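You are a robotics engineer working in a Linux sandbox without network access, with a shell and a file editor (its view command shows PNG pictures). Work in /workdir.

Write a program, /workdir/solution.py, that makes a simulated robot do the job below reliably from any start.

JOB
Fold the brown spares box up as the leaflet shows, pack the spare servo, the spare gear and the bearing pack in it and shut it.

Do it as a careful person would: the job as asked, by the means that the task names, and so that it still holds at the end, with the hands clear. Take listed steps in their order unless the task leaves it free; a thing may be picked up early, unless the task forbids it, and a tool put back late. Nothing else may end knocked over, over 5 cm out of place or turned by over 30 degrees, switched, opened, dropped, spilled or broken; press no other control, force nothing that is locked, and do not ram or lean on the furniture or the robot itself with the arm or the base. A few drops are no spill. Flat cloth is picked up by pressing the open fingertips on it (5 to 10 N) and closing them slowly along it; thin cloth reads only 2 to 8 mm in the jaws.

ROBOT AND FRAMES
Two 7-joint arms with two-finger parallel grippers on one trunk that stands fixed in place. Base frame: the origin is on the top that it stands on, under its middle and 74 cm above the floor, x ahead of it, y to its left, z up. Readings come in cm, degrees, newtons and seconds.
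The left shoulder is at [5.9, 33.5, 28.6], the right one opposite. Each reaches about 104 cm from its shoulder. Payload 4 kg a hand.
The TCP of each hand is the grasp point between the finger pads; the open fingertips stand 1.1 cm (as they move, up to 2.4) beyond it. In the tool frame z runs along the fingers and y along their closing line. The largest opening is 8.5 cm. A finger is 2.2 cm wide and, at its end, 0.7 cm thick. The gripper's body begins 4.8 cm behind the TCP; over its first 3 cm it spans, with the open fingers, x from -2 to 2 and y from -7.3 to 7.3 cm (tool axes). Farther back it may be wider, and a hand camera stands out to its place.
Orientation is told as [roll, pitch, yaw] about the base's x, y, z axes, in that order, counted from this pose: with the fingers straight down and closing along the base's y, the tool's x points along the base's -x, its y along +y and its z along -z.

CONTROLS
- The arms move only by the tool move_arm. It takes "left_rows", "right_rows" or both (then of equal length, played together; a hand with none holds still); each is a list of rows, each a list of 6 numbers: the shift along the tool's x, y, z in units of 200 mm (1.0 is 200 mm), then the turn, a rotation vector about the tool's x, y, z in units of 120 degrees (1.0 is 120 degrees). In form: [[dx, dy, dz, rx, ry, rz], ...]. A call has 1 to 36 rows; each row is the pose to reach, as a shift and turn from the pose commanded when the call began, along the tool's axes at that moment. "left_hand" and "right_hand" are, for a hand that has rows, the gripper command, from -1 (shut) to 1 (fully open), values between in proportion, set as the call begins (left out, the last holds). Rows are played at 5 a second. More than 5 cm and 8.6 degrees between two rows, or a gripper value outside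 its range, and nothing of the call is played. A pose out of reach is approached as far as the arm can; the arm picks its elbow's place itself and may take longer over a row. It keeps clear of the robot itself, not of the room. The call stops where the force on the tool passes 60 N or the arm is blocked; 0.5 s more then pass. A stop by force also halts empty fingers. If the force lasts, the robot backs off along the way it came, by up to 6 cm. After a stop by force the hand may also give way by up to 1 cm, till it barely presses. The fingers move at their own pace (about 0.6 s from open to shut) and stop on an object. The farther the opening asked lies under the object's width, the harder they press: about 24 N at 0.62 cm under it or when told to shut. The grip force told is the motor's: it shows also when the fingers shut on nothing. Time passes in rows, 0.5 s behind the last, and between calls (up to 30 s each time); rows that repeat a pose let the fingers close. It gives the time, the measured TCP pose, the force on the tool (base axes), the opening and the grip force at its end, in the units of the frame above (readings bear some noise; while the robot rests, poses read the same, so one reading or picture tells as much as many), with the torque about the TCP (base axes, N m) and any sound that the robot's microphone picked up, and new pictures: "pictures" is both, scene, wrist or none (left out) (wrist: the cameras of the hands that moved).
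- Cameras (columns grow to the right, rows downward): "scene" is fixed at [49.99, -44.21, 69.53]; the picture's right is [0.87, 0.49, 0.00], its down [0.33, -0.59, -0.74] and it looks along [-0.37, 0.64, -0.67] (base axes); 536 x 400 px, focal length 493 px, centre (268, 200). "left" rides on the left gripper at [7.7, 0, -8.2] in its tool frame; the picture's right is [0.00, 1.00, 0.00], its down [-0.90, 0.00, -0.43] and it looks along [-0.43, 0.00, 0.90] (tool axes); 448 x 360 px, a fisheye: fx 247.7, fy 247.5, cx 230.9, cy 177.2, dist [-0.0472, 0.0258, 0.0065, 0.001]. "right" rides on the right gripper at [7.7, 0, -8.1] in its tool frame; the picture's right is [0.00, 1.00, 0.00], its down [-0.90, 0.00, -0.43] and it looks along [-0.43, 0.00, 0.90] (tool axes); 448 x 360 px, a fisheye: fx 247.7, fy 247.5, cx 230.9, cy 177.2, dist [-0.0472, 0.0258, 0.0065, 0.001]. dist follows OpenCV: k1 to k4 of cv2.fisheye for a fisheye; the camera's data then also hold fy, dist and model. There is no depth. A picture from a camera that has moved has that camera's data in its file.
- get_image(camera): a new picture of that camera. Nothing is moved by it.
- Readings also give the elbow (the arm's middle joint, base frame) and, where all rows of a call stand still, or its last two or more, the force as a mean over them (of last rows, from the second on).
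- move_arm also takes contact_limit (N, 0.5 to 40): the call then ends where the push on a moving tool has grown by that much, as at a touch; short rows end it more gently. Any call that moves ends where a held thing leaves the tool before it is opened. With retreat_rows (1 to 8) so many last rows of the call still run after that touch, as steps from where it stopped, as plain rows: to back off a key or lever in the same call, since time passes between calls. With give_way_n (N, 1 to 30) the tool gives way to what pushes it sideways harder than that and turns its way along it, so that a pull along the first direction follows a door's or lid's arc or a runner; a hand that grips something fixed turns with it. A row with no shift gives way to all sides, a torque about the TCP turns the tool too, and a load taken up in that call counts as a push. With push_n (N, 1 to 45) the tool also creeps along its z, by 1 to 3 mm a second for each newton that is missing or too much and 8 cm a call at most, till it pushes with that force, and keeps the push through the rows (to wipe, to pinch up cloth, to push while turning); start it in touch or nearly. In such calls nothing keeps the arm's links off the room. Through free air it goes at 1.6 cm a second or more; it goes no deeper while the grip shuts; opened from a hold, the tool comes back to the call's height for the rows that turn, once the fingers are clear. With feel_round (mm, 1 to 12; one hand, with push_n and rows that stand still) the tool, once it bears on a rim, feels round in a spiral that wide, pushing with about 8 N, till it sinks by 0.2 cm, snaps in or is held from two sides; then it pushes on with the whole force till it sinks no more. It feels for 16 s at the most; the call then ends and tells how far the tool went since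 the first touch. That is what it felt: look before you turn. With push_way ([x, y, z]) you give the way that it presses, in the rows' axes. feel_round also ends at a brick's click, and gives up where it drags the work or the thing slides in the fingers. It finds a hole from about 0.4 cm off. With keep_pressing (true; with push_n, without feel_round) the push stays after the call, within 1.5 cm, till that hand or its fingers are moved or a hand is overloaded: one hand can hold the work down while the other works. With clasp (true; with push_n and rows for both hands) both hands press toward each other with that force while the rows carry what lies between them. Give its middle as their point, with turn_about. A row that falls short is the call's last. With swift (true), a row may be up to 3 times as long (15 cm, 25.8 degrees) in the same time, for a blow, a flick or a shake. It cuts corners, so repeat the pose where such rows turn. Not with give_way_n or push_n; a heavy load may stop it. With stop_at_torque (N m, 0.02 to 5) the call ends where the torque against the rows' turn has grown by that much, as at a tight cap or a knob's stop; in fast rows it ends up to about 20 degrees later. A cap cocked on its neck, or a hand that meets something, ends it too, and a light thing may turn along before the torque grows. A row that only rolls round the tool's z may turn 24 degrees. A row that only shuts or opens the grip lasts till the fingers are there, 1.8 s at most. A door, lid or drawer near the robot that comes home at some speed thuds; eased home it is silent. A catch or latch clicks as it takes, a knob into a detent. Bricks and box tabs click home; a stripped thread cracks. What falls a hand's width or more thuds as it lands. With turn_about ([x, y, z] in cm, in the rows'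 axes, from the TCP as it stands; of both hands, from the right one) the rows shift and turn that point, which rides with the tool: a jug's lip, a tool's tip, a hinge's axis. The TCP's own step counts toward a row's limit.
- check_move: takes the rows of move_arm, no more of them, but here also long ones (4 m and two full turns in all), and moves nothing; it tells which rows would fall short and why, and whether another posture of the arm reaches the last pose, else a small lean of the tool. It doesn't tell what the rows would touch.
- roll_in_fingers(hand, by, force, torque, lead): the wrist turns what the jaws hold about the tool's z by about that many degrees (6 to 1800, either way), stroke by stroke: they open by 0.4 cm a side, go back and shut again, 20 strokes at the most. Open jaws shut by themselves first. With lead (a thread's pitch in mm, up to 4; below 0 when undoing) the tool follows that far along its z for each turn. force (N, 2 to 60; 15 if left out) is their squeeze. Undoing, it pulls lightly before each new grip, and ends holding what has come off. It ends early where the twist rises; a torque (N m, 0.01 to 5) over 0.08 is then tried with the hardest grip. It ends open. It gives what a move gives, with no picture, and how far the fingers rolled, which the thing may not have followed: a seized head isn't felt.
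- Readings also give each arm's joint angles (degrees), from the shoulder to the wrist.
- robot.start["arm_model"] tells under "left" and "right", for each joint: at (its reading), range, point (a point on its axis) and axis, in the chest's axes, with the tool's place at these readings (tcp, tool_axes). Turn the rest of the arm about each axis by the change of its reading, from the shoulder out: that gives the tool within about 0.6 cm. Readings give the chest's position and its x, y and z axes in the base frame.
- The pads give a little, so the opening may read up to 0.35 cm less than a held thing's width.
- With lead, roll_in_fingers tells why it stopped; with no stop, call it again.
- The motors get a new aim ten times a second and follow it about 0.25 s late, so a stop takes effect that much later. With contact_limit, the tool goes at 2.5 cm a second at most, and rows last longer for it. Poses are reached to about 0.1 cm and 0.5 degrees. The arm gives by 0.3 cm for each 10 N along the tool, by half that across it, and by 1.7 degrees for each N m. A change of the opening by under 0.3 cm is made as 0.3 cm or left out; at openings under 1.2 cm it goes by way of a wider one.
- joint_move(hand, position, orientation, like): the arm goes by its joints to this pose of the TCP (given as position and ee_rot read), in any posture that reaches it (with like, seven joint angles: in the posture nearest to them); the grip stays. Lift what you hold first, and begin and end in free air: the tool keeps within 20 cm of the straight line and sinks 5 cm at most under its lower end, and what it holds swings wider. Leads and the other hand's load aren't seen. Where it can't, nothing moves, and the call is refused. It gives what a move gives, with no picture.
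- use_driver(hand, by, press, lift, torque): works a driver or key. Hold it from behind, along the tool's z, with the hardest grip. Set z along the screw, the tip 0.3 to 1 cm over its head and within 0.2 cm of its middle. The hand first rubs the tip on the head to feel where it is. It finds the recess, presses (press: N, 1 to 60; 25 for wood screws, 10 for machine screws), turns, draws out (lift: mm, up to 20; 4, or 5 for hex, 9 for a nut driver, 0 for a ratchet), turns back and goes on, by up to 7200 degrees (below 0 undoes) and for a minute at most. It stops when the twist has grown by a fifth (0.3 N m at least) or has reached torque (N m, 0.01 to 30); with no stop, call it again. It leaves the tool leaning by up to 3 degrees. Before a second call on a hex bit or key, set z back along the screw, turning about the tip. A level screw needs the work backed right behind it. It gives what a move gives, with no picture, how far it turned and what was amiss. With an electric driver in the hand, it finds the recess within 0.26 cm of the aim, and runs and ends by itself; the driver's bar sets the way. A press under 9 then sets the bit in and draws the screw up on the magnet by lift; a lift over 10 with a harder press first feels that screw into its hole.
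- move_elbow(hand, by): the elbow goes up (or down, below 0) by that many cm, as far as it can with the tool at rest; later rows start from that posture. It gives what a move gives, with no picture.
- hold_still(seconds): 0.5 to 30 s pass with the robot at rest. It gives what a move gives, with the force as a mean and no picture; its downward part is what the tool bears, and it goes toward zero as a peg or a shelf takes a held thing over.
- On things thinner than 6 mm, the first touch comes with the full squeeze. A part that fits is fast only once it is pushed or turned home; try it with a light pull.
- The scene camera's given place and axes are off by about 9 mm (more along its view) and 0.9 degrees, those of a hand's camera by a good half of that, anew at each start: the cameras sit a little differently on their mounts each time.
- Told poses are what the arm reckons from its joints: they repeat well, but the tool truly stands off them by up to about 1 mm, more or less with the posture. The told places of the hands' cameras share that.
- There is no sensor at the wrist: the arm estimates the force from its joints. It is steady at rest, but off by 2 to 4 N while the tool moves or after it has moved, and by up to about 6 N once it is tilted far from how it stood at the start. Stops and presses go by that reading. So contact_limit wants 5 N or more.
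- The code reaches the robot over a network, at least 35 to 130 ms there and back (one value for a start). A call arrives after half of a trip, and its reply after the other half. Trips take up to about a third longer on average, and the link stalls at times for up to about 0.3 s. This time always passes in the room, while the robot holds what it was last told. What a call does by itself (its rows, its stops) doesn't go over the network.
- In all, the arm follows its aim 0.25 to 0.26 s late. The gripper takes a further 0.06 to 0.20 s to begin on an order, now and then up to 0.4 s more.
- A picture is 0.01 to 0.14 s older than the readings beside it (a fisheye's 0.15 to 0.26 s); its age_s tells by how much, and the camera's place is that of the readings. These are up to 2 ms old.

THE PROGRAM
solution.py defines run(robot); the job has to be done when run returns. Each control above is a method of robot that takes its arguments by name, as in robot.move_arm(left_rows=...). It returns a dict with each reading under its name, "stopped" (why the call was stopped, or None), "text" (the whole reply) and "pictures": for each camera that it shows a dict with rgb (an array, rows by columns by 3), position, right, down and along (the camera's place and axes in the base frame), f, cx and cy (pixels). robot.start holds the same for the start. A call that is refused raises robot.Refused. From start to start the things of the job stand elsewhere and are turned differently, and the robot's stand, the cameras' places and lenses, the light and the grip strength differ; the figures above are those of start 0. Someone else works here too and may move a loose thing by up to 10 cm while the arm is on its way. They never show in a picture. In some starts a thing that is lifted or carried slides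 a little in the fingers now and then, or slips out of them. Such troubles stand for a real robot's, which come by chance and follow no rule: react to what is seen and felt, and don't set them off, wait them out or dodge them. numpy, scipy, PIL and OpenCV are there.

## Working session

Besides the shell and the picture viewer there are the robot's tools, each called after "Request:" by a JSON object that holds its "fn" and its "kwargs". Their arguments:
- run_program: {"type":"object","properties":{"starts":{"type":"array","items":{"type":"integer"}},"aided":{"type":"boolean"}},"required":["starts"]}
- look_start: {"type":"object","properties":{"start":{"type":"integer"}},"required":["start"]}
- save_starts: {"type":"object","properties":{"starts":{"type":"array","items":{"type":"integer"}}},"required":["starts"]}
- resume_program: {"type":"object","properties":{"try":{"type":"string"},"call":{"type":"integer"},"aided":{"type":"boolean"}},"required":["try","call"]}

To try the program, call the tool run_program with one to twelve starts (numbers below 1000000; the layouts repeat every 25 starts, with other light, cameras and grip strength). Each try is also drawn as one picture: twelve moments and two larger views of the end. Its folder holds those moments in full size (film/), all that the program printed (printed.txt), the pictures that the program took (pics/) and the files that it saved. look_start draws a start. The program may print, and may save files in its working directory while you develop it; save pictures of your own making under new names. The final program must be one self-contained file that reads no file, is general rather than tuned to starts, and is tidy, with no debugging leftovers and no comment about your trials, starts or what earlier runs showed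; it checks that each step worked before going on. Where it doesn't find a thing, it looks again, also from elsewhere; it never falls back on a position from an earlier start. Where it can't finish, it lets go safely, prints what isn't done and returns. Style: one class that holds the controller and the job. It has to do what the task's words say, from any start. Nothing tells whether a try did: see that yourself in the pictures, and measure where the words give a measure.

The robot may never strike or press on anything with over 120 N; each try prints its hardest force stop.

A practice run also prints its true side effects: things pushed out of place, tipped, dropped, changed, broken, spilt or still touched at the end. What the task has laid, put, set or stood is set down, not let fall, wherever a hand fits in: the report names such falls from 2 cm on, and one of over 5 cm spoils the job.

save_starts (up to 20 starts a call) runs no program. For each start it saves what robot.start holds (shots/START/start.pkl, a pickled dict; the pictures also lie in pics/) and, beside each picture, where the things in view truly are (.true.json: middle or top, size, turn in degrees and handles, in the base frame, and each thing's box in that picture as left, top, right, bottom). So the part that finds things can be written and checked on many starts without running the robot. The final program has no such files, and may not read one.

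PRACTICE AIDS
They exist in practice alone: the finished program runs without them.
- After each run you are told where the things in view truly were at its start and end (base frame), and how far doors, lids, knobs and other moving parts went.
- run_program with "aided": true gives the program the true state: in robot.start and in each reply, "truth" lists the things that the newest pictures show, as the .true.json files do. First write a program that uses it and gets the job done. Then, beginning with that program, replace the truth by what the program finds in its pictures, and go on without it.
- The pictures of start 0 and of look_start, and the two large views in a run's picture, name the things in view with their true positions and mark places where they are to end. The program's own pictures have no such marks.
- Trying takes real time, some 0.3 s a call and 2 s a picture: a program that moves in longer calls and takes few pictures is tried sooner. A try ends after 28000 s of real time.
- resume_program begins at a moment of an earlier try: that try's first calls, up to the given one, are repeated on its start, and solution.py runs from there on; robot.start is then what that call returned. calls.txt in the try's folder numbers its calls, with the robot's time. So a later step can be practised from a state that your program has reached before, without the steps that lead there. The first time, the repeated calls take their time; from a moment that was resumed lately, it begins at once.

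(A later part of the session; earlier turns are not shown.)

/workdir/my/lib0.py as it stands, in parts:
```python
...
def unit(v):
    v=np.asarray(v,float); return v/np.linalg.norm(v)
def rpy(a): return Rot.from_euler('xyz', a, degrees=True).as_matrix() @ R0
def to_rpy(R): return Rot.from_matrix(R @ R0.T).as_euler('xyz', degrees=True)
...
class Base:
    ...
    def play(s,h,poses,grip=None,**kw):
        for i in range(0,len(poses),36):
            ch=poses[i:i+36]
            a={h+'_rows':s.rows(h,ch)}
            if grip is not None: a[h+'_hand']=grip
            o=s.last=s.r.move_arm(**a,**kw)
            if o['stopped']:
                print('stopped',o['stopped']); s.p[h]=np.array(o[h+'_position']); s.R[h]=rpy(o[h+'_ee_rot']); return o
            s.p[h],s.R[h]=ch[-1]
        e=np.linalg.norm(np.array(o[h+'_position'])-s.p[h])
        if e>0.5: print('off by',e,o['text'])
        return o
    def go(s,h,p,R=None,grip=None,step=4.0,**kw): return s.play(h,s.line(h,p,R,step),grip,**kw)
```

View /workdir/runs/006_start22/film.png

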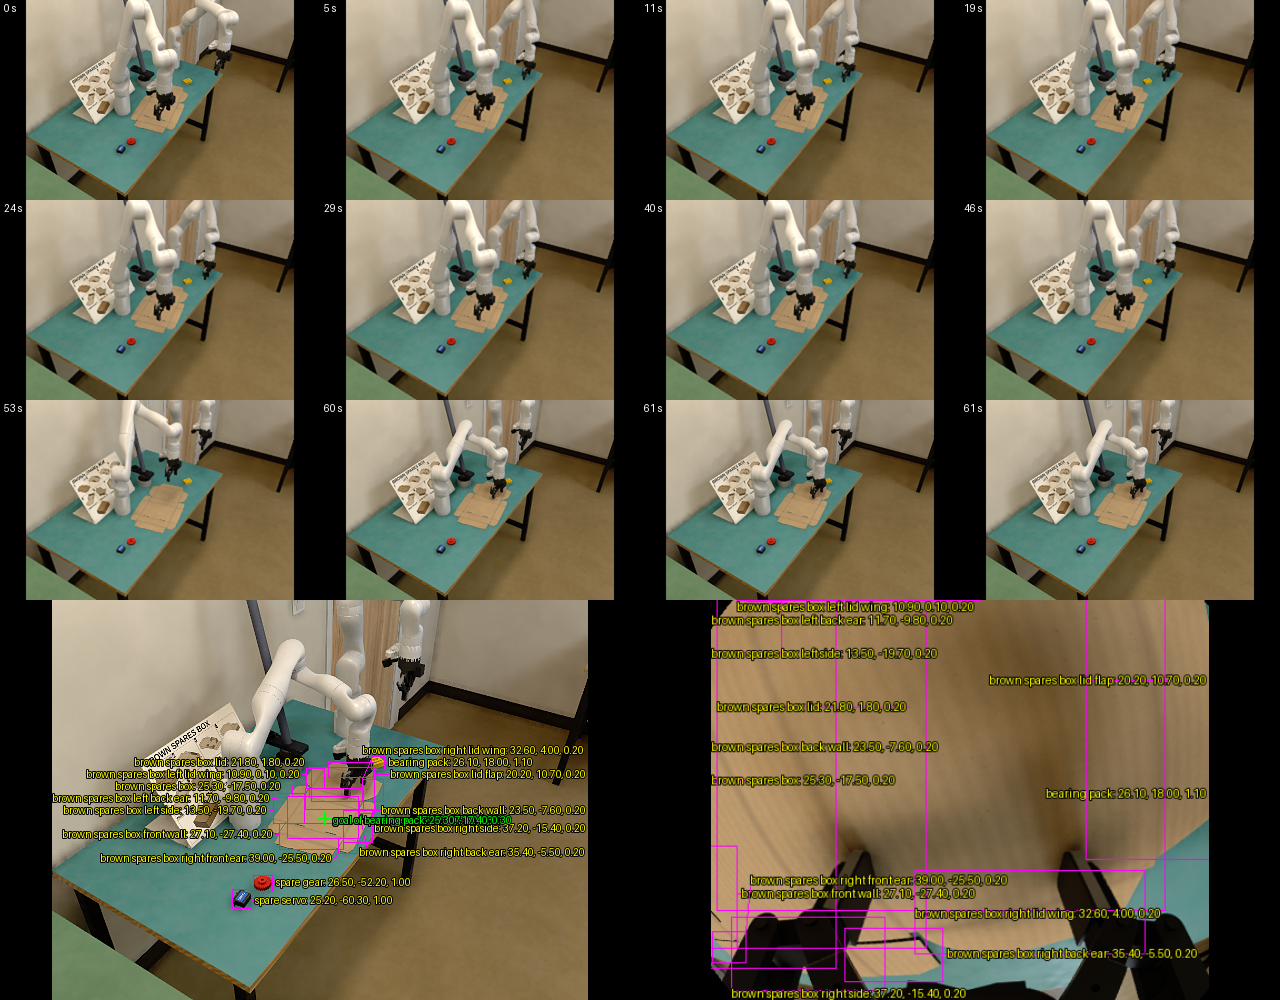

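```bash
cd /workdir; cat >> my/lib0.py <<'E'

SIGN={'left':np.array([-1,1,1,1,1,1,1.]),'right':np.array([1,1,-1,1,-1,1,-1.])}
SH={'left':np.array([6,33,28.58]),'right':np.array([6,-33,28.58])}
LO=np.array([-175,-126,-175,2,-175,-117,-175.]); HI=np.array([175,126,175,145,175,117,175.])
def ik(h,p,R,sw=0.0):
    w=np.asarray(p)-R[:,2]*30.95; d=w-SH[h]; L=np.linalg.norm(d); u=d/L
    a,b=42.08,31.43
    c=np.clip((a*a+L*L-b*b)/(2*a*L),-1,1)
    up=unit(np.array([0,0,1.])-u*u[2]); sd=np.cross(u,up)
    n=up*np.cos(np.radians(sw))+sd*np.sin(np.radians(sw))
    e=u*c+n*np.sqrt(1-c*c); f=unit(d-a*e)
    y=unit(np.cross(n,u)); E=np.column_stack([np.cross(y,e),y,e]); F=np.column_stack([np.cross(y,f),y,f])
    def zyz(M,flip):
        A=np.arctan2(M[1,2],M[0,2]); B=np.arccos(np.clip(M[2,2],-1,1)); C=np.arctan2(M[2,1],-M[2,0])
        if flip(A,C): A,B,C=A+np.pi,-B,C+np.pi
        return [A,B,C]
    q=zyz(E,lambda A,C:abs(C)>np.pi/2)+[np.arccos(np.clip(e@f,-1,1))]+zyz(F.T@R@np.diag([-1,-1,1.]),lambda A,C:abs(A)>np.pi/2)
    q=(np.degrees(q)*SIGN[h]+180)%360-180
    return q
def tiplen(op): return float(np.interp(op,[0,1,2.12,4.23,6.44,8.53],[2.38,2.41,2.40,2.21,1.79,1.07]))
def dirv(az,el=0): return np.array([np.cos(np.radians(az))*np.cos(np.radians(el)),np.sin(np.radians(az))*np.cos(np.radians(el)),np.sin(np.radians(el))])
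def tool(cam_az,tilt=0,lean_az=0):
    """fingers down, camera toward cam_az, the body leaning by tilt toward lean_az"""
    R=rpy([0,0,cam_az+180])
    return Rot.from_rotvec(np.radians(tilt)*np.cross([0,0,1],dirv(lean_az))).as_matrix()@R
class Dev(Base):
    def __init__(s,robot):
        Base.__init__(s,robot); s.T={}; s.note(robot.start)
    def note(s,o):
        for t in o.get('truth',[]): s.T[t['name'].replace('brown spares box','').strip() or 'box']=t
    def jm(s,h,p,R,sw=0):
        q=ik(h,p,R,sw)
        o=s.last=s.r.joint_move(hand=h,position=list(map(float,p)),orientation=list(map(float,to_rpy(R))),like=list(map(float,q)))
        print('jm',h,np.round(q),o[h+'_joint angles'],o['stopped'])
        s.p[h]=np.array(p,float); s.R[h]=R
        return o
    def rd(s,h,tag='',o=None):
        o=o or s.last
        print(tag,h,'t',o['t'],'p',o[h+'_position'],'cmd',np.round(s.p[h],2),'F',o[h+'_wrist_force'],'op',o[h+'_opening'],[l for l in o['text'].split('\n') if 'sound' in l or 'hear' in l or 'click' in l])
    def ang(s,tag='',cams=('scene',)):
        seen={}
        for c in cams:
            o=s.r.get_image(camera=c); s.note(o)
            for t in o.get('truth',[]):
                if 'now' in t: seen[t['name'][17:]]=t['now']
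        b=s.T.get('box')
        print(tag,'ANG',b and (b['centre'],b['yaw'],b['tilt']),{k:v for k,v in sorted(seen.items()) if abs(v)>0.6})
    def boxframe(s):
        b=s.T['box']; c=np.array(b['centre'],float); c[2]=0
        ax=[np.array(t['axis'])*(1 if np.array(t['axis'])@dirv(b['yaw'])>0 else -1) for n,t in s.T.items() if n in('front wall','back wall')]
        s.c=c; s.yaw=b['yaw']
        s.B=np.column_stack([dirv(s.yaw),dirv(s.yaw+90),[0,0,1]])
    def W(s,x,y,z): return s.c+s.B@np.array([x,y,z],float)
    def touch(s,h,v,lim=5,step=0.15):
        return s.go(h,s.p[h]+np.asarray(v),step=step,contact_limit=lim)
E
cat > my/e4.py <<'E'
def run(robot):
    b=Dev(robot)
    b.go('left',[30,35,30])
    R=tool(0)
    b.jm('right',[25,-16,25],tool(12))
    b.go('right',[24.5,-16,2.0],grip=1)
    b.touch('right',[0,0,-1.5]); b.rd('right','touch')
    b.go('right',b.p['right']+[0,0,-0.45]); b.rd('right','press')
    b.ang()
    b.go('right',b.p['right']+[1,12,0],tool(0),step=1.0); b.rd('right','drag')
    b.ang()
    b.go('right',b.p['right']+[0,0,12],grip=-1)
    b.ang(cams=('scene','right')); b.boxframe()
    # holder
    b.go('right',b.W(15.9,-2,15))
    Rh=tool(90,20,135)
    b.jm('left',b.W(-2,8,20),Rh)
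    b.go('left',b.W(-2,5,0.8)-Rh[:,2]*2.6,grip=-1)
    b.touch('left',[0,0,-1.5]); b.rd('left','touch')
    b.go('left',b.p['left']+[0,0,-0.5]); b.rd('left','press')
    b.go('right',b.W(16.1,-2,3))
    b.touch('right',[0,0,-1.5]); b.rd('right','touch')
    b.go('right',b.p['right']+[0,0,0.04]); b.rd('right','clear')
    b.touch('right',b.B@[-1.2,0,0],step=0.1); b.rd('right','edge')
    b.ang(cams=('scene','right','left'))
    p0=b.p['right'].copy()
    def P(th,r): return p0+b.B@np.array([r*np.cos(np.radians(th))-4.8,0,r*np.sin(np.radians(th))])
    b.go('right',P(0,4.7)); b.rd('right','pre')
    last=0
    for th in (10,25,45,70,90,110,130):
        b.play('right',[(P(t,np.interp(t,[0,45,90],[4.7,4.5,4.0])),b.R['right']) for t in np.arange(last+5,th+1,5)]); last=th
        b.rd('right',th); b.ang(th)
    b.go('right',b.p['right']+[6,0,4],step=1)
    b.ang('released')
    robot.hold_still(seconds=10)
    b.ang('10 s')
    robot.hold_still(seconds=30)
    b.ang('40 s')
E
cat my/lib0.py my/e4.py > solution.py
```

```text
(no output)
```

Request:
{"fn": "run_program", "kwargs": {"starts": [22], "aided": true}}

```text
start 22: the program ran to its end; ended at 104 s after 44 calls; force stops 0; side effects: spares box is still touched; picture: runs/007_start22/film.png
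truly, at the start (base frame, cm): brown spares box middle [25.5, -21.3, 0.2], turned 12.0 degrees; spare servo middle [25.2, -60.3, 1.0], turned 97.0 degrees; brown spares box inside top [25.4, -21.1, 0.3], turned 12.0 degrees; spare gear middle [26.5, -52.2, 1.0], turned 30.0 degrees; bearing pack middle [26.1, 18.0, 1.1], turned -119.0 degrees; brown spares box inner wall middle [28.7, -36.5, 0.2], turned to 0.0 degrees (shut 90.0, open 0.0); brown spares box right front ear middle [39.4, -28.8, 0.2], turned to -0.0 degrees (shut 90.0, open 0.0); brown spares box wall top middle [28.1, -33.8, 0.2], turned to -0.0 degrees (shut 90.0, open 0.0); brown spares box front wall middle [27.5, -31.1, 0.2], turned to -0.0 degrees (shut 90.0, open 0.0); brown spares box right back ear middle [35.2, -9.0, 0.2], turned to 0.0 degrees (shut 90.0, open 0.0); brown spares box right lid wing middle [32.1, 0.5, 0.2], turned to 0.0 degrees (shut 90.0, open 0.0); brown spares box right side middle [37.3, -18.8, 0.2], turned to 0.0 degrees (shut 90.0, open 0.0); brown spares box left front ear middle [15.8, -33.8, 0.2], turned to -0.0 degrees (shut 90.0, open 0.0); brown spares box back wall middle [23.4, -11.4, 0.2], turned to -0.0 degrees (shut 90.0, open 0.0); brown spares box lid middle [21.4, -2.1, 0.2], turned to 0.0 degrees (shut 90.0, open 0.0)
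truly, at the end (base frame, cm): brown spares box middle [25.1, -13.3, 0.2], turned 7.0 degrees; spare servo middle [25.2, -60.3, 1.0], turned 97.0 degrees; brown spares box inside top [25.1, -13.2, 0.3], turned 7.0 degrees; spare gear middle [26.5, -52.2, 1.0], turned 30.0 degrees; bearing pack middle [25.9, 21.1, 1.1], turned -105.0 degrees; brown spares box back wall middle [24.0, -3.3, 0.2], turned to 0.0 degrees (shut 90.0, open 0.0); brown spares box right side middle [37.1, -11.9, 0.2], turned to 0.4 degrees (shut 90.0, open 0.0); brown spares box left back ear middle [12.0, -4.8, 0.2], turned to 0.3 degrees (shut 90.0, open 0.0); brown spares box left side middle [13.1, -14.7, 0.2], turned to 0.3 degrees (shut 90.0, open 0.0); brown spares box right front ear middle [38.3, -22.1, 0.2], turned to -0.0 degrees (shut 90.0, open 0.0); brown spares box lid middle [22.8, 6.2, 0.2], turned to -0.0 degrees (shut 90.0, open 0.0); brown spares box right back ear middle [35.9, -2.0, 0.2], turned to 0.2 degrees (shut 90.0, open 0.0); brown spares box front wall middle [26.3, -23.3, 0.2], turned to 0.1 degrees (shut 90.0, open 0.0); brown spares box left lid wing middle [11.9, 5.2, 0.2], turned to 0.3 degrees (shut 90.0, open 0.0); brown spares box left front ear middle [14.3, -24.9, 0.2], turned to 0.2 degrees (shut 90.0, open 0.0); brown spares box wall top middle [26.6, -26.1, 0.2], turned to -0.0 degrees (shut 90.0, open 0.0)
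truly, parts that move: brown spares box inner wall turns from 90 (shut) to 0 (open) degrees: 0 at the start, 0 to 0 on the way, -0 at the end; brown spares box right front ear turns from 90 (shut) to 0 (open) degrees: -0 at the start, -0 to -0 on the way, -0 at the end; brown spares box wall top turns from 90 (shut) to 0 (open) degrees: -0 at the start, -0 to -0 on the way, -0 at the end; brown spares box front wall turns from 90 (shut) to 0 (open) degrees: -0 at the start, -0 to 0.1 on the way, 0.1 at the end; brown spares box right back ear turns from 90 (shut) to 0 (open) degrees: 0 at the start, 0 to 0.2 on the way, 0.2 at the end; brown spares box right lid wing turns from 90 (shut) to 0 (open) degrees: 0 at the start, 0 to 0.2 on the way, 0.2 at the end; brown spares box right side turns from 90 (shut) to 0 (open) degrees: 0 at the start, 0 to 0.4 on the way, 0.4 at the end; brown spares box left front ear turns from 90 (shut) to 0 (open) degrees: -0 at the start, -0 to 0.2 on the way, 0.2 at the end
8.64 []
 ANG ([25.4, -13.4, 0.2], 7.0, 0) {}
stopped stopped in row 3 (right hand): the held thing left the tool; the commanded pose is now the measured one
 ANG ([25.4, -13.3, 0.2], 7.0, 0) {}
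jm left [  74.   12.    0.  119.   18.   33. -178.] [78.8, 11.8, 5.9, 119.4, 15.6, 32.0, -175.3] None
stopped stopped in row 6 (left hand): the force on the tool changed by as much as was asked; the commanded pose now lies on the row's line, as far along as the tool got
touch left t 42.5 p [22.2, -7.96, 2.87] cmd [22.2  -7.96  2.87] F [-1.1, 0.3, 1.3] op 0.0 []
press left t 43.3 p [22.21, -7.96, 2.79] cmd [22.2  -7.96  2.37] F [-1.8, 2.4, 9.9] op 0.0 []
stopped stopped in row 7 (right hand): the force on the tool changed by as much as was asked; the commanded pose now lies on the row's line, as far along as the tool got
touch right t 46.8 p [41.59, -13.41, 2.38] cmd [ 41.59 -13.41   2.38] F [0.0, -2.0, 0.2] op 0.0 []
clear right t 47.5 p [41.59, -13.4, 2.38] cmd [ 41.59 -13.41   2.42] F [0.0, -1.8, 0.2] op 0.0 []
stopped stopped in row 9 (right hand): the force on the tool changed by as much as was asked; the commanded pose now lies on the row's line, as far along as the tool got
edge right t 50.1 p [40.9, -13.45, 2.37] cmd [ 40.9  -13.45   2.37] F [2.9, -1.2, 0.4] op 0.0 []
 ANG ([25.2, -13.3, 0.2], 7.0, 0) {}
pre right t 51.0 p [40.85, -13.46, 2.37] cmd [ 40.8  -13.46   2.37] F [2.8, -2.6, 0.9] op 0.0 []
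10 right t 52.0 p [40.67, -13.52, 3.22] cmd [ 40.69 -13.48   3.18] F [0.7, -0.6, -2.8] op 0.0 []
10 ANG ([25.1, -13.3, 0.2], 7.0, 0) {}
25 right t 53.2 p [40.33, -13.49, 4.32] cmd [ 40.26 -13.53   4.31] F [2.0, -0.6, -2.0] op 0.0 []
25 ANG ([25.1, -13.3, 0.2], 7.0, 0) {}
45 right t 54.6 p [39.33, -13.67, 5.57] cmd [ 39.29 -13.65   5.55] F [0.8, -0.9, -2.4] op 0.0 []
45 ANG ([25.1, -13.3, 0.2], 7.0, 0) {}
70 right t 56.4 p [37.61, -13.89, 6.35] cmd [ 37.57 -13.86   6.34] F [1.7, -0.4, -0.9] op 0.0 []
70 ANG ([25.1, -13.3, 0.2], 7.0, 0) {}
90 right t 57.8 p [36.23, -14.02, 6.43] cmd [ 36.14 -14.03   6.37] F [0.9, -1.0, -2.8] op 0.0 []
90 ANG ([25.1, -13.3, 0.2], 7.0, 0) {}
110 right t 59.2 p [34.86, -14.2, 6.16] cmd [ 34.78 -14.2    6.13] F [1.9, -0.5, -1.3] op 0.0 []
110 ANG ([25.1, -13.3, 0.2], 7.0, 0) {}
130 right t 60.6 p [33.6, -14.35, 5.4] cmd [ 33.58 -14.35   5.43] F [0.6, -0.5, -0.3] op 0.0 []
130 ANG ([25.1, -13.3, 0.2], 7.0, 0) {}
released ANG ([25.1, -13.3, 0.2], 7.0, 0) {}
10 s ANG ([25.1, -13.3, 0.2], 7.0, 0) {}
40 s ANG ([25.1, -13.3, 0.2], 7.0, 0) {}
```

```bash
cd /workdir; cat $(ls -d runs/* | tail -1)/printed.txt | cut -c1-300
```

```text
jm right [ 42.  -3.   0. 121.   0.  62. -30.] [37.0, -3.1, -4.3, 120.8, -0.3, 62.3, -29.3] None
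stopped stopped in row 6 (right hand): the force on the tool changed by as much as was asked; the commanded pose now lies on the row's line, as far along as the tool got
touch right t 14.1 p [24.49, -15.99, 1.36] cmd [ 24.49 -15.99   1.36] F [0.1, -2.2, 1.2] op 8.53 []
press right t 14.8 p [24.49, -15.99, 1.32] cmd [ 24.49 -15.99   0.91] F [-0.8, -3.0, 12.2] op 8.55 []
 ANG ([25.5, -21.3, 0.2], 12.0, 0) {}
drag right t 18.1 p [25.39, -4.23, 1.27] cmd [25.49 -3.99  0.91] F [0.3, -6.9, 11.0] op 8.64 []
 ANG ([25.4, -13.4, 0.2], 7.0, 0) {}
stopped stopped in row 3 (right hand): the held thing left the tool; the commanded pose is now the measured one
 ANG ([25.4, -13.3, 0.2], 7.0, 0) {}
jm left [  74.   12.    0.  119.   18.   33. -178.] [78.8, 11.8, 5.9, 119.4, 15.6, 32.0, -175.3] None
stopped stopped in row 6 (left hand): the force on the tool changed by as much as was asked; the commanded pose now lies on the row's line, as far along as the tool got
touch left t 42.5 p [22.2, -7.96, 2.87] cmd [22.2  -7.96  2.87] F [-1.1, 0.3, 1.3] op 0.0 []
press left t 43.3 p [22.21, -7.96, 2.79] cmd [22.2  -7.96  2.37] F [-1.8, 2.4, 9.9] op 0.0 []
stopped stopped in row 7 (right hand): the force on the tool changed by as much as was asked; the commanded pose now lies on the row's line, as far along as the tool got
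touch right t 46.8 p [41.59, -13.41, 2.38] cmd [ 41.59 -13.41   2.38] F [0.0, -2.0, 0.2] op 0.0 []
clear right t 47.5 p [41.59, -13.4, 2.38] cmd [ 41.59 -13.41   2.42] F [0.0, -1.8, 0.2] op 0.0 []
stopped stopped in row 9 (right hand): the force on the tool changed by as much as was asked; the commanded pose now lies on the row's line, as far along as the tool got
edge right t 50.1 p [40.9, -13.45, 2.37] cmd [ 40.9  -13.45   2.37] F [2.9, -1.2, 0.4] op 0.0 []
 ANG ([25.2, -13.3, 0.2], 7.0, 0) {}
pre right t 51.0 p [40.85, -13.46, 2.37] cmd [ 40.8  -13.46   2.37] F [2.8, -2.6, 0.9] op 0.0 []
10 right t 52.0 p [40.67, -13.52, 3.22] cmd [ 40.69 -13.48   3.18] F [0.7, -0.6, -2.8] op 0.0 []
10 ANG ([25.1, -13.3, 0.2], 7.0, 0) {}
25 right t 53.2 p [40.33, -13.49, 4.32] cmd [ 40.26 -13.53   4.31] F [2.0, -0.6, -2.0] op 0.0 []
25 ANG ([25.1, -13.3, 0.2], 7.0, 0) {}
45 right t 54.6 p [39.33, -13.67, 5.57] cmd [ 39.29 -13.65   5.55] F [0.8, -0.9, -2.4] op 0.0 []
45 ANG ([25.1, -13.3, 0.2], 7.0, 0) {}
70 right t 56.4 p [37.61, -13.89, 6.35] cmd [ 37.57 -13.86   6.34] F [1.7, -0.4, -0.9] op 0.0 []
70 ANG ([25.1, -13.3, 0.2], 7.0, 0) {}
90 right t 57.8 p [36.23, -14.02, 6.43] cmd [ 36.14 -14.03   6.37] F [0.9, -1.0, -2.8] op 0.0 []
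90 ANG ([25.1, -13.3, 0.2], 7.0, 0) {}
110 right t 59.2 p [34.86, -14.2, 6.16] cmd [ 34.78 -14.2    6.13] F [1.9, -0.5, -1.3] op 0.0 []
110 ANG ([25.1, -13.3, 0.2], 7.0, 0) {}
130 right t 60.6 p [33.6, -14.35, 5.4] cmd [ 33.58 -14.35   5.43] F [0.6, -0.5, -0.3] op 0.0 []
130 ANG ([25.1, -13.3, 0.2], 7.0, 0) {}
released ANG ([25.1, -13.3, 0.2], 7.0, 0) {}
10 s ANG ([25.1, -13.3, 0.2], 7.0, 0) {}
40 s ANG ([25.1, -13.3, 0.2], 7.0, 0) {}
```

```bash
cd /workdir; cat runs/007_start22/calls.txt | head -24 | tr '\n' ';'; cat > my/e5.py <<'E'
def run(robot):
    b=Dev(robot)
    b.ang(cams=('scene','right')); b.boxframe()
    b.go('right',b.W(15.9,0,15))
    Rh=tool(60,25,b.yaw+180)
    b.jm('left',b.W(-2,0,20),tool(40,25,b.yaw+150))
    Rh=b.R['left']
    b.go('left',b.W(-3,0,0.8)-Rh[:,2]*2.6,grip=-1)
    b.touch('left',[0,0,-1.5]); b.rd('left','touch')
    b.go('left',b.p['left']+[0,0,-1.2]); b.rd('left','press')
    for mode in ('side','back'):
      Rr=tool(b.yaw+(0 if mode=='side' else 90))
      half=1.1 if mode=='side' else 0.75
      for pre in (0.2,0.4):
        b.ang(); b.boxframe()
        b.go('right',b.W(15.1+half,0,3),Rr)
        b.touch('right',[0,0,-1.5]); b.rd('right','touch')
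        b.go('right',b.p['right']+[0,0,0.08]); b.rd('right','clear')
        b.touch('right',b.B@[-1.2,0,0],step=0.1); b.rd('right','edge')
        p0=b.p['right'].copy()
        b.go('right',p0+b.B@[-pre,0,0]); b.rd('right','pre'); b.rd('left')
        for dz in (0.1,0.2,0.4,0.8):
            b.go('right',p0+b.B@[-pre-dz*0.2,0,dz],step=0.1); b.rd('right',dz); b.ang()
        b.go('right',p0+b.B@[1,0,1],step=0.5)
E
cat my/lib0.py my/e5.py > solution.py
```

```text
1 3.9 s move_arm;2 10.5 s joint_move;3 12.3 s move_arm;4 14.1 s move_arm;5 14.8 s move_arm;6 14.9 s get_image;7 18.1 s move_arm;8 18.1 s get_image;9 19.2 s move_arm;10 19.2 s get_image;11 19.3 s get_image;12 20.9 s move_arm;13 39.2 s joint_move;14 40.7 s move_arm;15 42.5 s move_arm;16 43.3 s move_arm;17 44.7 s move_arm;18 46.8 s move_arm;19 47.5 s move_arm;20 50.1 s move_arm;21 50.1 s get_image;22 50.2 s get_image;23 50.2 s get_image;24 51.0 s move_arm;
```

Request:
{"fn": "resume_program", "kwargs": {"try": "runs/007_start22", "call": 12, "aided": true}}

```text
start 22: the program ran to its end; ended at 99 s after 67 calls; force stops 0; side effects: spares box is still touched; picture: runs/008_start22/film.png
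truly, at the start (base frame, cm): brown spares box middle [25.5, -21.3, 0.2], turned 12.0 degrees; spare servo middle [25.2, -60.3, 1.0], turned 97.0 degrees; brown spares box inside top [25.4, -21.1, 0.3], turned 12.0 degrees; spare gear middle [26.5, -52.2, 1.0], turned 30.0 degrees; bearing pack middle [26.1, 18.0, 1.1], turned -119.0 degrees; brown spares box inner wall middle [28.7, -36.5, 0.2], turned to 0.0 degrees (shut 90.0, open 0.0); brown spares box right front ear middle [39.4, -28.8, 0.2], turned to -0.0 degrees (shut 90.0, open 0.0); brown spares box wall top middle [28.1, -33.8, 0.2], turned to -0.0 degrees (shut 90.0, open 0.0); brown spares box front wall middle [27.5, -31.1, 0.2], turned to -0.0 degrees (shut 90.0, open 0.0); brown spares box right back ear middle [35.2, -9.0, 0.2], turned to 0.0 degrees (shut 90.0, open 0.0); brown spares box right lid wing middle [32.1, 0.5, 0.2], turned to 0.0 degrees (shut 90.0, open 0.0); brown spares box right side middle [37.3, -18.8, 0.2], turned to 0.0 degrees (shut 90.0, open 0.0); brown spares box left front ear middle [15.8, -33.8, 0.2], turned to -0.0 degrees (shut 90.0, open 0.0); brown spares box back wall middle [23.4, -11.4, 0.2], turned to -0.0 degrees (shut 90.0, open 0.0); brown spares box lid middle [21.4, -2.1, 0.2], turned to 0.0 degrees (shut 90.0, open 0.0)
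truly, at the end (base frame, cm): brown spares box middle [23.1, -13.6, 0.2], turned 7.0 degrees; spare servo middle [25.2, -60.3, 1.0], turned 97.0 degrees; brown spares box inside top [23.0, -13.5, 0.3], turned 7.0 degrees; spare gear middle [26.5, -52.2, 1.0], turned 30.0 degrees; bearing pack middle [25.9, 21.1, 1.1], turned -105.0 degrees; brown spares box right side middle [35.0, -12.2, 0.2], turned to -0.0 degrees (shut 90.0, open 0.0); brown spares box back wall middle [21.9, -3.6, 0.2], turned to 0.0 degrees (shut 90.0, open 0.0); brown spares box left side middle [11.1, -15.0, 0.2], turned to 0.5 degrees (shut 90.0, open 0.0); brown spares box front wall middle [24.2, -23.6, 0.2], turned to 0.1 degrees (shut 90.0, open 0.0); brown spares box right back ear middle [33.9, -2.3, 0.2], turned to 0.4 degrees (shut 90.0, open 0.0); brown spares box right front ear middle [36.2, -22.4, 0.2], turned to 0.1 degrees (shut 90.0, open 0.0); brown spares box wall top middle [24.5, -26.4, 0.2], turned to -0.0 degrees (shut 90.0, open 0.0); brown spares box left back ear middle [9.9, -5.1, 0.2], turned to 0.3 degrees (shut 90.0, open 0.0); brown spares box left front ear middle [12.3, -25.2, 0.2], turned to 0.2 degrees (shut 90.0, open 0.0); brown spares box inner wall middle [24.9, -29.0, 0.2], turned to -0.0 degrees (shut 90.0, open 0.0); brown spares box lid middle [20.8, 5.9, 0.2], turned to -0.0 degrees (shut 90.0, open 0.0)
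truly, parts that move: brown spares box inner wall turns from 90 (shut) to 0 (open) degrees: 0 at the start, 0 to 0 on the way, -0 at the end; brown spares box right front ear turns from 90 (shut) to 0 (open) degrees: -0 at the start, -0 to 0.1 on the way, 0.1 at the end; brown spares box wall top turns from 90 (shut) to 0 (open) degrees: -0 at the start, -0 to -0 on the way, -0 at the end; brown spares box front wall turns from 90 (shut) to 0 (open) degrees: -0 at the start, -0 to 0.1 on the way, 0.1 at the end; brown spares box right back ear turns from 90 (shut) to 0 (open) degrees: 0 at the start, 0 to 0.4 on the way, 0.4 at the end; brown spares box right lid wing turns from 90 (shut) to 0 (open) degrees: 0 at the start, 0 to 0.2 on the way, 0.2 at the end; brown spares box right side turns from 90 (shut) to 0 (open) degrees: 0 at the start, 0 to 5.1 on the way, -0 at the end; brown spares box left front ear turns from 90 (shut) to 0 (open) degrees: -0 at the start, -0 to 0.2 on the way, 0.2 at the end
 0) {'right side': 0.7}
 ANG ([23.7, -13.6, 0.2], 7.0, 0) {'right side': 0.7}
stopped stopped in row 7 (right hand): the force on the tool changed by as much as was asked; the commanded pose now lies on the row's line, as far along as the tool got
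touch right t 74.8 p [39.41, -11.7, 2.36] cmd [ 39.41 -11.7    2.36] F [0.7, -0.6, 0.3] op 0.0 []
clear right t 75.6 p [39.38, -11.69, 2.46] cmd [ 39.41 -11.7    2.44] F [0.7, -0.8, 0.3] op 0.0 []
edge right t 78.5 p [38.24, -11.82, 2.52] cmd [ 38.22 -11.85   2.44] F [2.2, -0.9, 2.1] op 0.0 []
pre right t 79.3 p [38.11, -11.83, 2.61] cmd [ 38.02 -11.87   2.44] F [4.6, -0.8, 2.6] op 0.0 []
 left t 79.3 p [21.31, -13.28, 2.81] cmd [ 21.4  -13.26   1.57] F [-2.8, 0.1, 0.3] op 0.0 []
0.1 right t 80.2 p [37.99, -11.85, 2.62] cmd [ 38.   -11.87   2.54] F [2.2, -0.7, 1.6] op 0.0 []
 ANG ([23.4, -13.6, 0.2], 7.0, 0) {}
0.2 right t 81.2 p [37.97, -11.86, 2.64] cmd [ 37.98 -11.88   2.64] F [1.1, -1.0, -0.2] op 0.0 []
 ANG ([23.4, -13.6, 0.2], 7.0, 0) {}
0.4 right t 82.4 p [37.95, -11.88, 2.87] cmd [ 37.94 -11.88   2.84] F [1.4, -0.1, -1.8] op 0.0 []
 ANG ([23.4, -13.6, 0.2], 7.0, 0) {}
0.8 right t 84.0 p [37.86, -11.94, 3.23] cmd [ 37.86 -11.89   3.24] F [1.1, -0.2, -1.0] op 0.0 []
 ANG ([23.4, -13.6, 0.2], 7.0, 0) {}
 ANG ([23.4, -13.6, 0.2], 7.0, 0) {}
stopped stopped in row 6 (right hand): the force on the tool changed by as much as was asked; the commanded pose now lies on the row's line, as far along as the tool got
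touch right t 87.9 p [39.14, -11.62, 2.36] cmd [ 39.14 -11.62   2.36] F [0.6, -0.7, 0.5] op 0.0 []
clear right t 88.7 p [39.06, -11.68, 2.44] cmd [ 39.14 -11.62   2.44] F [1.3, -0.8, 0.2] op 0.0 []
edge right t 91.7 p [38.08, -11.77, 2.6] cmd [ 37.95 -11.77   2.44] F [3.1, -0.1, 2.8] op 0.0 []
pre right t 92.4 p [37.62, -11.85, 2.62] cmd [ 37.55 -11.81   2.44] F [3.2, 0.7, 3.6] op 0.0 []
 left t 92.4 p [21.31, -13.27, 2.82] cmd [ 21.4  -13.26   1.57] F [-2.5, 0.2, -0.1] op 0.0 []
0.1 right t 93.4 p [37.58, -11.87, 2.63] cmd [ 37.53 -11.82   2.54] F [2.4, -0.9, 1.9] op 0.0 []
 ANG ([23.1, -13.6, 0.2], 7.0, 0) {}
0.2 right t 94.5 p [37.47, -11.91, 2.66] cmd [ 37.51 -11.82   2.64] F [1.8, -0.6, 0.2] op 0.0 []
 ANG ([23.1, -13.6, 0.2], 7.0, 0) {}
0.4 right t 95.7 p [37.48, -11.9, 2.84] cmd [ 37.47 -11.82   2.84] F [1.2, -0.8, -1.5] op 0.0 []
 ANG ([23.1, -13.6, 0.2], 7.0, 0) {}
0.8 right t 97.3 p [37.41, -11.9, 3.24] cmd [ 37.39 -11.83   3.24] F [0.2, -0.2, -0.9] op 0.0 []
 ANG ([23.1, -13.6, 0.2], 7.0, 0) {}
```

```bash
cd /workdir; cat $(ls -d runs/* | tail -1)/printed.txt | grep -v '^stopped stopped in row.*as was asked' | head -40 | cut -c1-200
```

```text
 ANG ([25.4, -13.3, 0.2], 7.0, 0) {}
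jm left [  83.   24.    0.  104.   32.   44. -144.] [83.4, 23.5, 1.3, 103.7, 30.8, 43.9, -142.9] None
touch left t 41.8 p [21.4, -13.26, 2.77] cmd [ 21.4  -13.26   2.77] F [-1.6, 1.4, 1.9] op 0.0 []
off by 1.0802314566795395 t: 42.5
left_position: [21.41, -13.24, 2.65]
left_ee_rot: [22.9, 10.9, -137.4]
left_wrist_force: [-3.0, 7.9, 24.4]
left_torque: [-0.25, 0.11, 0.01]
left_opening: 0.0
left_finger_force: 32.3
left_joint angles: [101.0, 44.3, 22.7, 114.2, 29.6, 13.5, -154.5]
left_elbow: [0.88, 3.91, 58.5]
right_position: [41.15, -11.37, 14.91]
right_ee_rot: [0.1, 0.2, -179.8]
right_wrist_force: [0.2, -0.9, -1.1]
right_torque: [0.15, 0.05, -0.03]
right_opening: 0.0
right_finger_force: 32.2
right_joint angles: [39.1, 24.9, 10.4, 107.0, -5.6, 48.6, -25.8]
right_elbow: [20.19, -22.2, 66.7]
left joints allow a turn about the tool's z of: [360.0, -50.0]
chest position: [-0.0, 0.02, 28.59]
chest axes: [[1.0, 0.0, 0.0002], [0.0, 1.0, -0.0001], [-0.0002, 0.0001, 1.0]]
press left t 42.5 p [21.41, -13.24, 2.65] cmd [ 21.4  -13.26   1.57] F [-3.0, 7.9, 24.4] op 0.0 []
 ANG ([25.4, -13.3, 0.2], 7.0, 0) {}
touch right t 45.7 p [41.52, -11.35, 2.35] cmd [ 41.52 -11.35   2.35] F [0.6, -1.3, -1.3] op 0.0 []
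clear right t 46.4 p [41.52, -11.35, 2.48] cmd [ 41.52 -11.35   2.43] F [1.2, 0.2, -1.0] op 0.0 []
edge right t 49.4 p [40.49, -11.45, 2.48] cmd [ 40.33 -11.5    2.43] F [4.5, -1.0, 0.8] op 0.0 []
pre right t 50.1 p [40.28, -11.51, 2.49] cmd [ 40.13 -11.52   2.43] F [3.1, -0.6, 0.5] op 0.0 []
 left t 50.1 p [21.28, -13.31, 2.75] cmd [ 21.4  -13.26   1.57] F [-3.4, 0.2, 2.8] op 0.0 []
0.1 right t 51.1 p [40.18, -11.49, 2.53] cmd [ 40.11 -11.52   2.53] F [2.8, 1.2, 0.1] op 0.0 []
 ANG ([24.8, -13.5, 0.2], 7.0, 0) {}
0.2 right t 52.2 p [40.17, -11.52, 2.6] cmd [ 40.09 -11.53   2.63] F [3.4, 0.7, -1.4] op 0.0 []
 ANG ([24.8, -13.5, 0.2], 7.0, 0) {'right side': 1.6}
0.4 right t 53.4 p [40.08, -11.55, 2.76] cmd [ 40.05 -11.53   2.83] F [5.2, -0.2, -2.4] op 0.0 []
 ANG ([24.7, -13.5, 0.2], 7.0, 0) {'right side': 3.0}
0.8 right t 55.0 p [40.04, -11.53, 3.15] cmd [ 39.97 -11.54   3.23] F [4.2, -0.4, -2.6] op 0.0 []
 ANG ([24.7, -13.5, 0.2], 7.0, 1) {'right side': 5.1}
 ANG ([24.7, -13.5, 0.2], 7.0, 0) {'right side': 0.8}
touch right t 59.2 p [40.79, -11.48, 2.37] cmd [ 40.79 -11.48   2.37] F [1.6, -0.6, 0.2] op 0.0 []
```

```bash
cd /workdir; sed -i "s/print('stopped',o\['stopped'\]);/(print('stopped',o['stopped'][:150]) if 'as was asked' not in o['stopped'] else 0);/; s/if e>0.5: print('off by',e,o\['text'\])/if e>0.5: print('off by',round(e,2),[l for l in o['text'].split('\\\\n') if 'reach' in l])/" my/lib0.py
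cat >> my/lib0.py <<'E'
    def hold(s,h,n=20,way=(0,0,-1),rows=5):
        o=s.last=s.r.move_arm(**{h+'_rows':[[0]*6]*rows},push_n=n,push_way=list(map(float,s.R[h].T@np.array(way,float))),keep_pressing=True)
        s.p[h]=np.array(o[h+'_position']); s.rd(h,'hold'); 
        if o['stopped']: print(o['stopped'])
E
cat > my/e5.py <<'E'
def run(robot):
    b=Dev(robot)
    b.ang(cams=('scene','right')); b.boxframe()
    b.go('right',b.W(15.9,0,15))
    b.jm('left',b.W(-2,0,20),tool(0,20,b.yaw+100))
    Rh=b.R['left']
    b.go('left',b.W(0,1,0.8)-Rh[:,2]*2.6,grip=-1)
    b.touch('left',[0,0,-1.5]); b.rd('left','touch')
    b.hold('left',25,rows=10)
    print(b.last['text'][-400:])
    for mode in ('side','back'):
      Rr=tool(b.yaw+(0 if mode=='side' else -90))
      half=1.1 if mode=='side' else 0.75
      for pre in (0.15,):
        b.ang(); b.boxframe()
        b.go('right',b.W(15.1+half,-1,3),Rr)
        b.touch('right',[0,0,-1.5]); b.rd('right','touch')
        b.go('right',b.p['right']+[0,0,0.08]); b.rd('right','clear')
        b.touch('right',b.B@[-1.2,0,0],step=0.1); b.rd('right','edge')
        p0=b.p['right'].copy()
        b.go('right',p0+b.B@[-pre,0,0]); b.rd('right','pre'); b.rd('left')
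        for dz in (0.2,0.4,0.8,1.2):
            b.go('right',p0+b.B@[-pre-dz*0.25,0,dz],step=0.1); b.rd('right',dz); b.ang()
        b.go('right',p0+b.B@[1,0,1],step=0.5)
    b.rd('left')
E
cat my/lib0.py my/e5.py > solution.py
```

```text
(no output)
```

Request:
{"fn": "resume_program", "kwargs": {"try": "runs/007_start22", "call": 12, "aided": true}}

```text
start 22: the program ran to its end; ended at 72 s after 37 calls; force stops 0; side effects: spares box is still touched; picture: runs/009_start22/film.png
truly, at the start (base frame, cm): brown spares box middle [25.5, -21.3, 0.2], turned 12.0 degrees; spare servo middle [25.2, -60.3, 1.0], turned 97.0 degrees; brown spares box inside top [25.4, -21.1, 0.3], turned 12.0 degrees; spare gear middle [26.5, -52.2, 1.0], turned 30.0 degrees; bearing pack middle [26.1, 18.0, 1.1], turned -119.0 degrees; brown spares box inner wall middle [28.7, -36.5, 0.2], turned to 0.0 degrees (shut 90.0, open 0.0); brown spares box right front ear middle [39.4, -28.8, 0.2], turned to -0.0 degrees (shut 90.0, open 0.0); brown spares box wall top middle [28.1, -33.8, 0.2], turned to -0.0 degrees (shut 90.0, open 0.0); brown spares box front wall middle [27.5, -31.1, 0.2], turned to -0.0 degrees (shut 90.0, open 0.0); brown spares box right back ear middle [35.2, -9.0, 0.2], turned to 0.0 degrees (shut 90.0, open 0.0); brown spares box right lid wing middle [32.1, 0.5, 0.2], turned to 0.0 degrees (shut 90.0, open 0.0); brown spares box right side middle [37.3, -18.8, 0.2], turned to 0.0 degrees (shut 90.0, open 0.0); brown spares box left front ear middle [15.8, -33.8, 0.2], turned to -0.0 degrees (shut 90.0, open 0.0); brown spares box back wall middle [23.4, -11.4, 0.2], turned to -0.0 degrees (shut 90.0, open 0.0); brown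 spares box lid middle [21.4, -2.1, 0.2], turned to 0.0 degrees (shut 90.0, open 0.0)
truly, at the end (base frame, cm): brown spares box middle [25.4, -13.4, 0.2], turned 7.0 degrees; spare servo middle [25.2, -60.3, 1.0], turned 97.0 degrees; brown spares box inside top [25.4, -13.3, 0.3], turned 7.0 degrees; spare gear middle [26.5, -52.2, 1.0], turned 30.0 degrees; bearing pack middle [25.9, 21.1, 1.1], turned -105.0 degrees; brown spares box right side middle [37.4, -11.9, 0.2], turned to 0.0 degrees (shut 90.0, open 0.0); brown spares box back wall middle [24.1, -3.4, 0.2], turned to 0.1 degrees (shut 90.0, open 0.0); brown spares box right front ear middle [38.6, -22.1, 0.2], turned to -0.0 degrees (shut 90.0, open 0.0); brown spares box right back ear middle [36.1, -2.0, 0.2], turned to 0.2 degrees (shut 90.0, open 0.0); brown spares box front wall middle [26.6, -23.4, 0.2], turned to 0.1 degrees (shut 90.0, open 0.0); brown spares box left side middle [13.4, -14.9, 0.2], turned to 0.3 degrees (shut 90.0, open 0.0); brown spares box left back ear middle [12.2, -5.0, 0.2], turned to 0.3 degrees (shut 90.0, open 0.0); brown spares box wall top middle [27.0, -26.2, 0.2], turned to -0.0 degrees (shut 90.0, open 0.0); brown spares box left front ear middle [14.7, -25.1, 0.2], turned to 0.2 degrees (shut 90.0, open 0.0); brown spares box inner wall middle [27.3, -28.8, 0.2], turned to -0.0 degrees (shut 90.0, open 0.0); brown spares box lid middle [23.0, 6.0, 0.2], turned to -0.1 degrees (shut 90.0, open 0.0)
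truly, parts that move: brown spares box inner wall turns from 90 (shut) to 0 (open) degrees: 0 at the start, 0 to 0 on the way, -0 at the end; brown spares box right front ear turns from 90 (shut) to 0 (open) degrees: -0 at the start, -0 to -0 on the way, -0 at the end; brown spares box wall top turns from 90 (shut) to 0 (open) degrees: -0 at the start, -0 to -0 on the way, -0 at the end; brown spares box front wall turns from 90 (shut) to 0 (open) degrees: -0 at the start, -0 to 0.1 on the way, 0.1 at the end; brown spares box right back ear turns from 90 (shut) to 0 (open) degrees: 0 at the start, 0 to 0.2 on the way, 0.2 at the end; brown spares box right lid wing turns from 90 (shut) to 0 (open) degrees: 0 at the start, 0 to 0.2 on the way, 0.2 at the end; brown spares box right side turns from 90 (shut) to 0 (open) degrees: 0 at the start, 0 to 9.2 on the way, 0 at the end; brown spares box left front ear turns from 90 (shut) to 0 (open) degrees: -0 at the start, -0 to 0.2 on the way, 0.2 at the end
.2, 66.7]
left joints allow a turn about the tool's z of: [330.0, -200.0]
chest position: [-0.0, 0.02, 28.59]
chest axes: [[1.0, 0.0, 0.0002], [0.0, 1.0, -0.0001], [-0.0002, 0.0001, 1.0]]
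 ANG ([25.4, -13.3, 0.2], 7.0, 0) {}
touch right t 43.9 p [41.58, -12.34, 2.38] cmd [ 41.58 -12.34   2.38] F [1.3, -0.2, 0.4] op 0.0 []
clear right t 44.7 p [41.6, -12.33, 2.51] cmd [ 41.58 -12.34   2.46] F [1.1, -1.2, -0.3] op 0.0 []
edge right t 47.8 p [40.91, -12.41, 2.53] cmd [ 40.91 -12.41   2.53] F [1.4, -0.1, -0.6] op 0.0 []
pre right t 48.5 p [40.9, -12.46, 2.47] cmd [ 40.76 -12.43   2.53] F [3.9, 0.2, -0.3] op 0.0 []
 left t 48.5 p [24.99, -11.47, 2.6] cmd [ 24.98 -11.44   2.6 ] F [-3.3, 7.1, 24.1] op 0.0 []
0.2 right t 49.6 p [40.89, -12.46, 2.59] cmd [ 40.71 -12.43   2.73] F [5.1, -0.7, -1.0] op 0.0 []
 ANG ([25.4, -13.4, 0.2], 7.0, 0) {'right side': 2.0}
0.4 right t 50.9 p [40.88, -12.46, 2.8] cmd [ 40.66 -12.44   2.93] F [5.5, 0.8, -2.8] op 0.0 []
 ANG ([25.4, -13.4, 0.2], 7.0, 0) {'right side': 4.6}
0.8 right t 52.5 p [40.84, -12.5, 3.2] cmd [ 40.56 -12.45   3.33] F [7.4, -0.7, -3.4] op 0.0 []
 ANG ([25.4, -13.4, 0.2], 7.0, 0) {'right side': 9.2}
1.2 right t 54.3 p [40.36, -12.47, 3.62] cmd [ 40.46 -12.46   3.73] F [1.5, -1.0, -0.2] op 0.0 []
 ANG ([25.4, -13.4, 0.2], 7.0, 0) {}
 ANG ([25.4, -13.4, 0.2], 7.0, 0) {}
touch right t 60.3 p [41.19, -12.49, 2.37] cmd [ 41.19 -12.49   2.37] F [1.1, -1.5, 0.6] op 0.0 []
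clear right t 61.0 p [41.19, -12.5, 2.5] cmd [ 41.19 -12.49   2.45] F [1.0, 0.3, -0.9] op 0.0 []
edge right t 64.1 p [40.41, -12.57, 2.48] cmd [ 40.41 -12.57   2.48] F [2.8, -0.8, -1.8] op 0.0 []
pre right t 64.8 p [40.4, -12.57, 2.48] cmd [ 40.26 -12.59   2.48] F [4.2, 0.3, -2.0] op 0.0 []
 left t 64.8 p [25.01, -11.55, 2.61] cmd [ 24.98 -11.44   2.6 ] F [-3.3, 6.3, 23.7] op 0.0 []
0.2 right t 66.1 p [40.38, -12.57, 2.6] cmd [ 40.21 -12.59   2.68] F [4.7, 0.1, -2.8] op 0.0 []
 ANG ([25.4, -13.4, 0.2], 7.0, 0) {'right side': 2.5}
0.4 right t 67.3 p [40.36, -12.57, 2.8] cmd [ 40.16 -12.6    2.88] F [3.9, -0.5, -3.1] op 0.0 []
 ANG ([25.4, -13.4, 0.2], 7.0, 0) {'right side': 4.9}
0.8 right t 68.9 p [40.3, -12.6, 3.17] cmd [ 40.06 -12.61   3.28] F [6.2, -0.5, -3.3] op 0.0 []
 ANG ([25.4, -13.4, 0.2], 7.0, 0) {'right side': 9.0}
1.2 right t 70.5 p [39.95, -12.67, 3.64] cmd [ 39.96 -12.62   3.68] F [1.3, -0.5, -0.7] op 0.0 []
 ANG ([25.4, -13.4, 0.2], 7.0, 0) {}
 left t 71.8 p [24.99, -11.57, 2.62] cmd [ 24.98 -11.44   2.6 ] F [-4.1, 6.1, 25.1] op 0.0 []
```

```bash
cd /workdir; cat $(ls -d runs/* | tail -1)/printed.txt | head -32 | cut -c1-200
```

```text
 ANG ([25.4, -13.3, 0.2], 7.0, 0) {}
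jm left [ 69.  20.   0. 108.  -3.  33. -66.] [69.3, 19.6, 1.4, 107.8, -4.4, 32.7, -64.7] None
touch left t 38.0 p [24.97, -11.44, 2.75] cmd [ 24.97 -11.44   2.75] F [-0.2, 1.4, 3.0] op 0.0 []
hold left t 40.6 p [24.98, -11.44, 2.6] cmd [ 24.98 -11.44   2.6 ] F [-3.4, 7.6, 24.3] op 0.0 []
0, -1.6]
right_mean force: [0.3, -1.05, -1.49]
right_torque: [0.17, 0.05, -0.03]
right_opening: 0.0
right_finger_force: 32.3
right_joint angles: [39.2, 24.9, 10.4, 107.0, -5.6, 48.5, -25.8]
right_elbow: [20.2, -22.2, 66.7]
left joints allow a turn about the tool's z of: [330.0, -200.0]
chest position: [-0.0, 0.02, 28.59]
chest axes: [[1.0, 0.0, 0.0002], [0.0, 1.0, -0.0001], [-0.0002, 0.0001, 1.0]]
 ANG ([25.4, -13.3, 0.2], 7.0, 0) {}
touch right t 43.9 p [41.58, -12.34, 2.38] cmd [ 41.58 -12.34   2.38] F [1.3, -0.2, 0.4] op 0.0 []
clear right t 44.7 p [41.6, -12.33, 2.51] cmd [ 41.58 -12.34   2.46] F [1.1, -1.2, -0.3] op 0.0 []
edge right t 47.8 p [40.91, -12.41, 2.53] cmd [ 40.91 -12.41   2.53] F [1.4, -0.1, -0.6] op 0.0 []
pre right t 48.5 p [40.9, -12.46, 2.47] cmd [ 40.76 -12.43   2.53] F [3.9, 0.2, -0.3] op 0.0 []
 left t 48.5 p [24.99, -11.47, 2.6] cmd [ 24.98 -11.44   2.6 ] F [-3.3, 7.1, 24.1] op 0.0 []
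0.2 right t 49.6 p [40.89, -12.46, 2.59] cmd [ 40.71 -12.43   2.73] F [5.1, -0.7, -1.0] op 0.0 []
 ANG ([25.4, -13.4, 0.2], 7.0, 0) {'right side': 2.0}
0.4 right t 50.9 p [40.88, -12.46, 2.8] cmd [ 40.66 -12.44   2.93] F [5.5, 0.8, -2.8] op 0.0 []
 ANG ([25.4, -13.4, 0.2], 7.0, 0) {'right side': 4.6}
0.8 right t 52.5 p [40.84, -12.5, 3.2] cmd [ 40.56 -12.45   3.33] F [7.4, -0.7, -3.4] op 0.0 []
 ANG ([25.4, -13.4, 0.2], 7.0, 0) {'right side': 9.2}
1.2 right t 54.3 p [40.36, -12.47, 3.62] cmd [ 40.46 -12.46   3.73] F [1.5, -1.0, -0.2] op 0.0 []
 ANG ([25.4, -13.4, 0.2], 7.0, 0) {}
 ANG ([25.4, -13.4, 0.2], 7.0, 0) {}
touch right t 60.3 p [41.19, -12.49, 2.37] cmd [ 41.19 -12.49   2.37] F [1.1, -1.5, 0.6] op 0.0 []
clear right t 61.0 p [41.19, -12.5, 2.5] cmd [ 41.19 -12.49   2.45] F [1.0, 0.3, -0.9] op 0.0 []
edge right t 64.1 p [40.41, -12.57, 2.48] cmd [ 40.41 -12.57   2.48] F [2.8, -0.8, -1.8] op 0.0 []
```

```bash
cd /workdir; cat > my/e5.py <<'E'
def run(robot):
    b=Dev(robot)
    b.ang(cams=('scene','right')); b.boxframe()
    b.go('right',b.W(15.9,0,15))
    b.jm('left',b.W(-2,0,20),tool(0,20,b.yaw+130))
    Rh=b.R['left']
    b.go('left',b.W(-2,1,0.8)-Rh[:,2]*2.6,grip=-1)
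    b.touch('left',[0,0,-1.5]); b.rd('left','touch')
    b.hold('left',35,rows=10)
    Rr=tool(b.yaw)
    b.go('right',b.W(16.2,0,3),Rr)
    b.touch('right',[0,0,-1.5]); b.rd('right','touch')
    b.touch('right',b.B@[-1.2,0,0],step=0.1); b.rd('right','edge')
    p0=b.p['right'].copy()
    def P(th,r): return p0+b.B@np.array([r*np.cos(np.radians(th))-4.8,0,r*np.sin(np.radians(th))])
    b.go('right',P(0,4.3)); b.rd('right','pre')
    last=0
    for th in (6,12,18,24,33,45,60,75,90,111):
        b.play('right',[(P(t,np.interp(t,[0,30,90],[4.3,4.1,3.4])),b.R['right']) for t in np.arange(last+3,th+1,3)]); last=th
        b.rd('right',th); b.ang(th)
    b.go('right',b.p['right']+[6,0,4],step=1)
    b.ang('released')
    robot.hold_still(seconds=10)
    b.ang('10 s')
    robot.hold_still(seconds=30)
    b.ang('40 s')
E
cat my/lib0.py my/e5.py > solution.py
```

```text
(no output)
```

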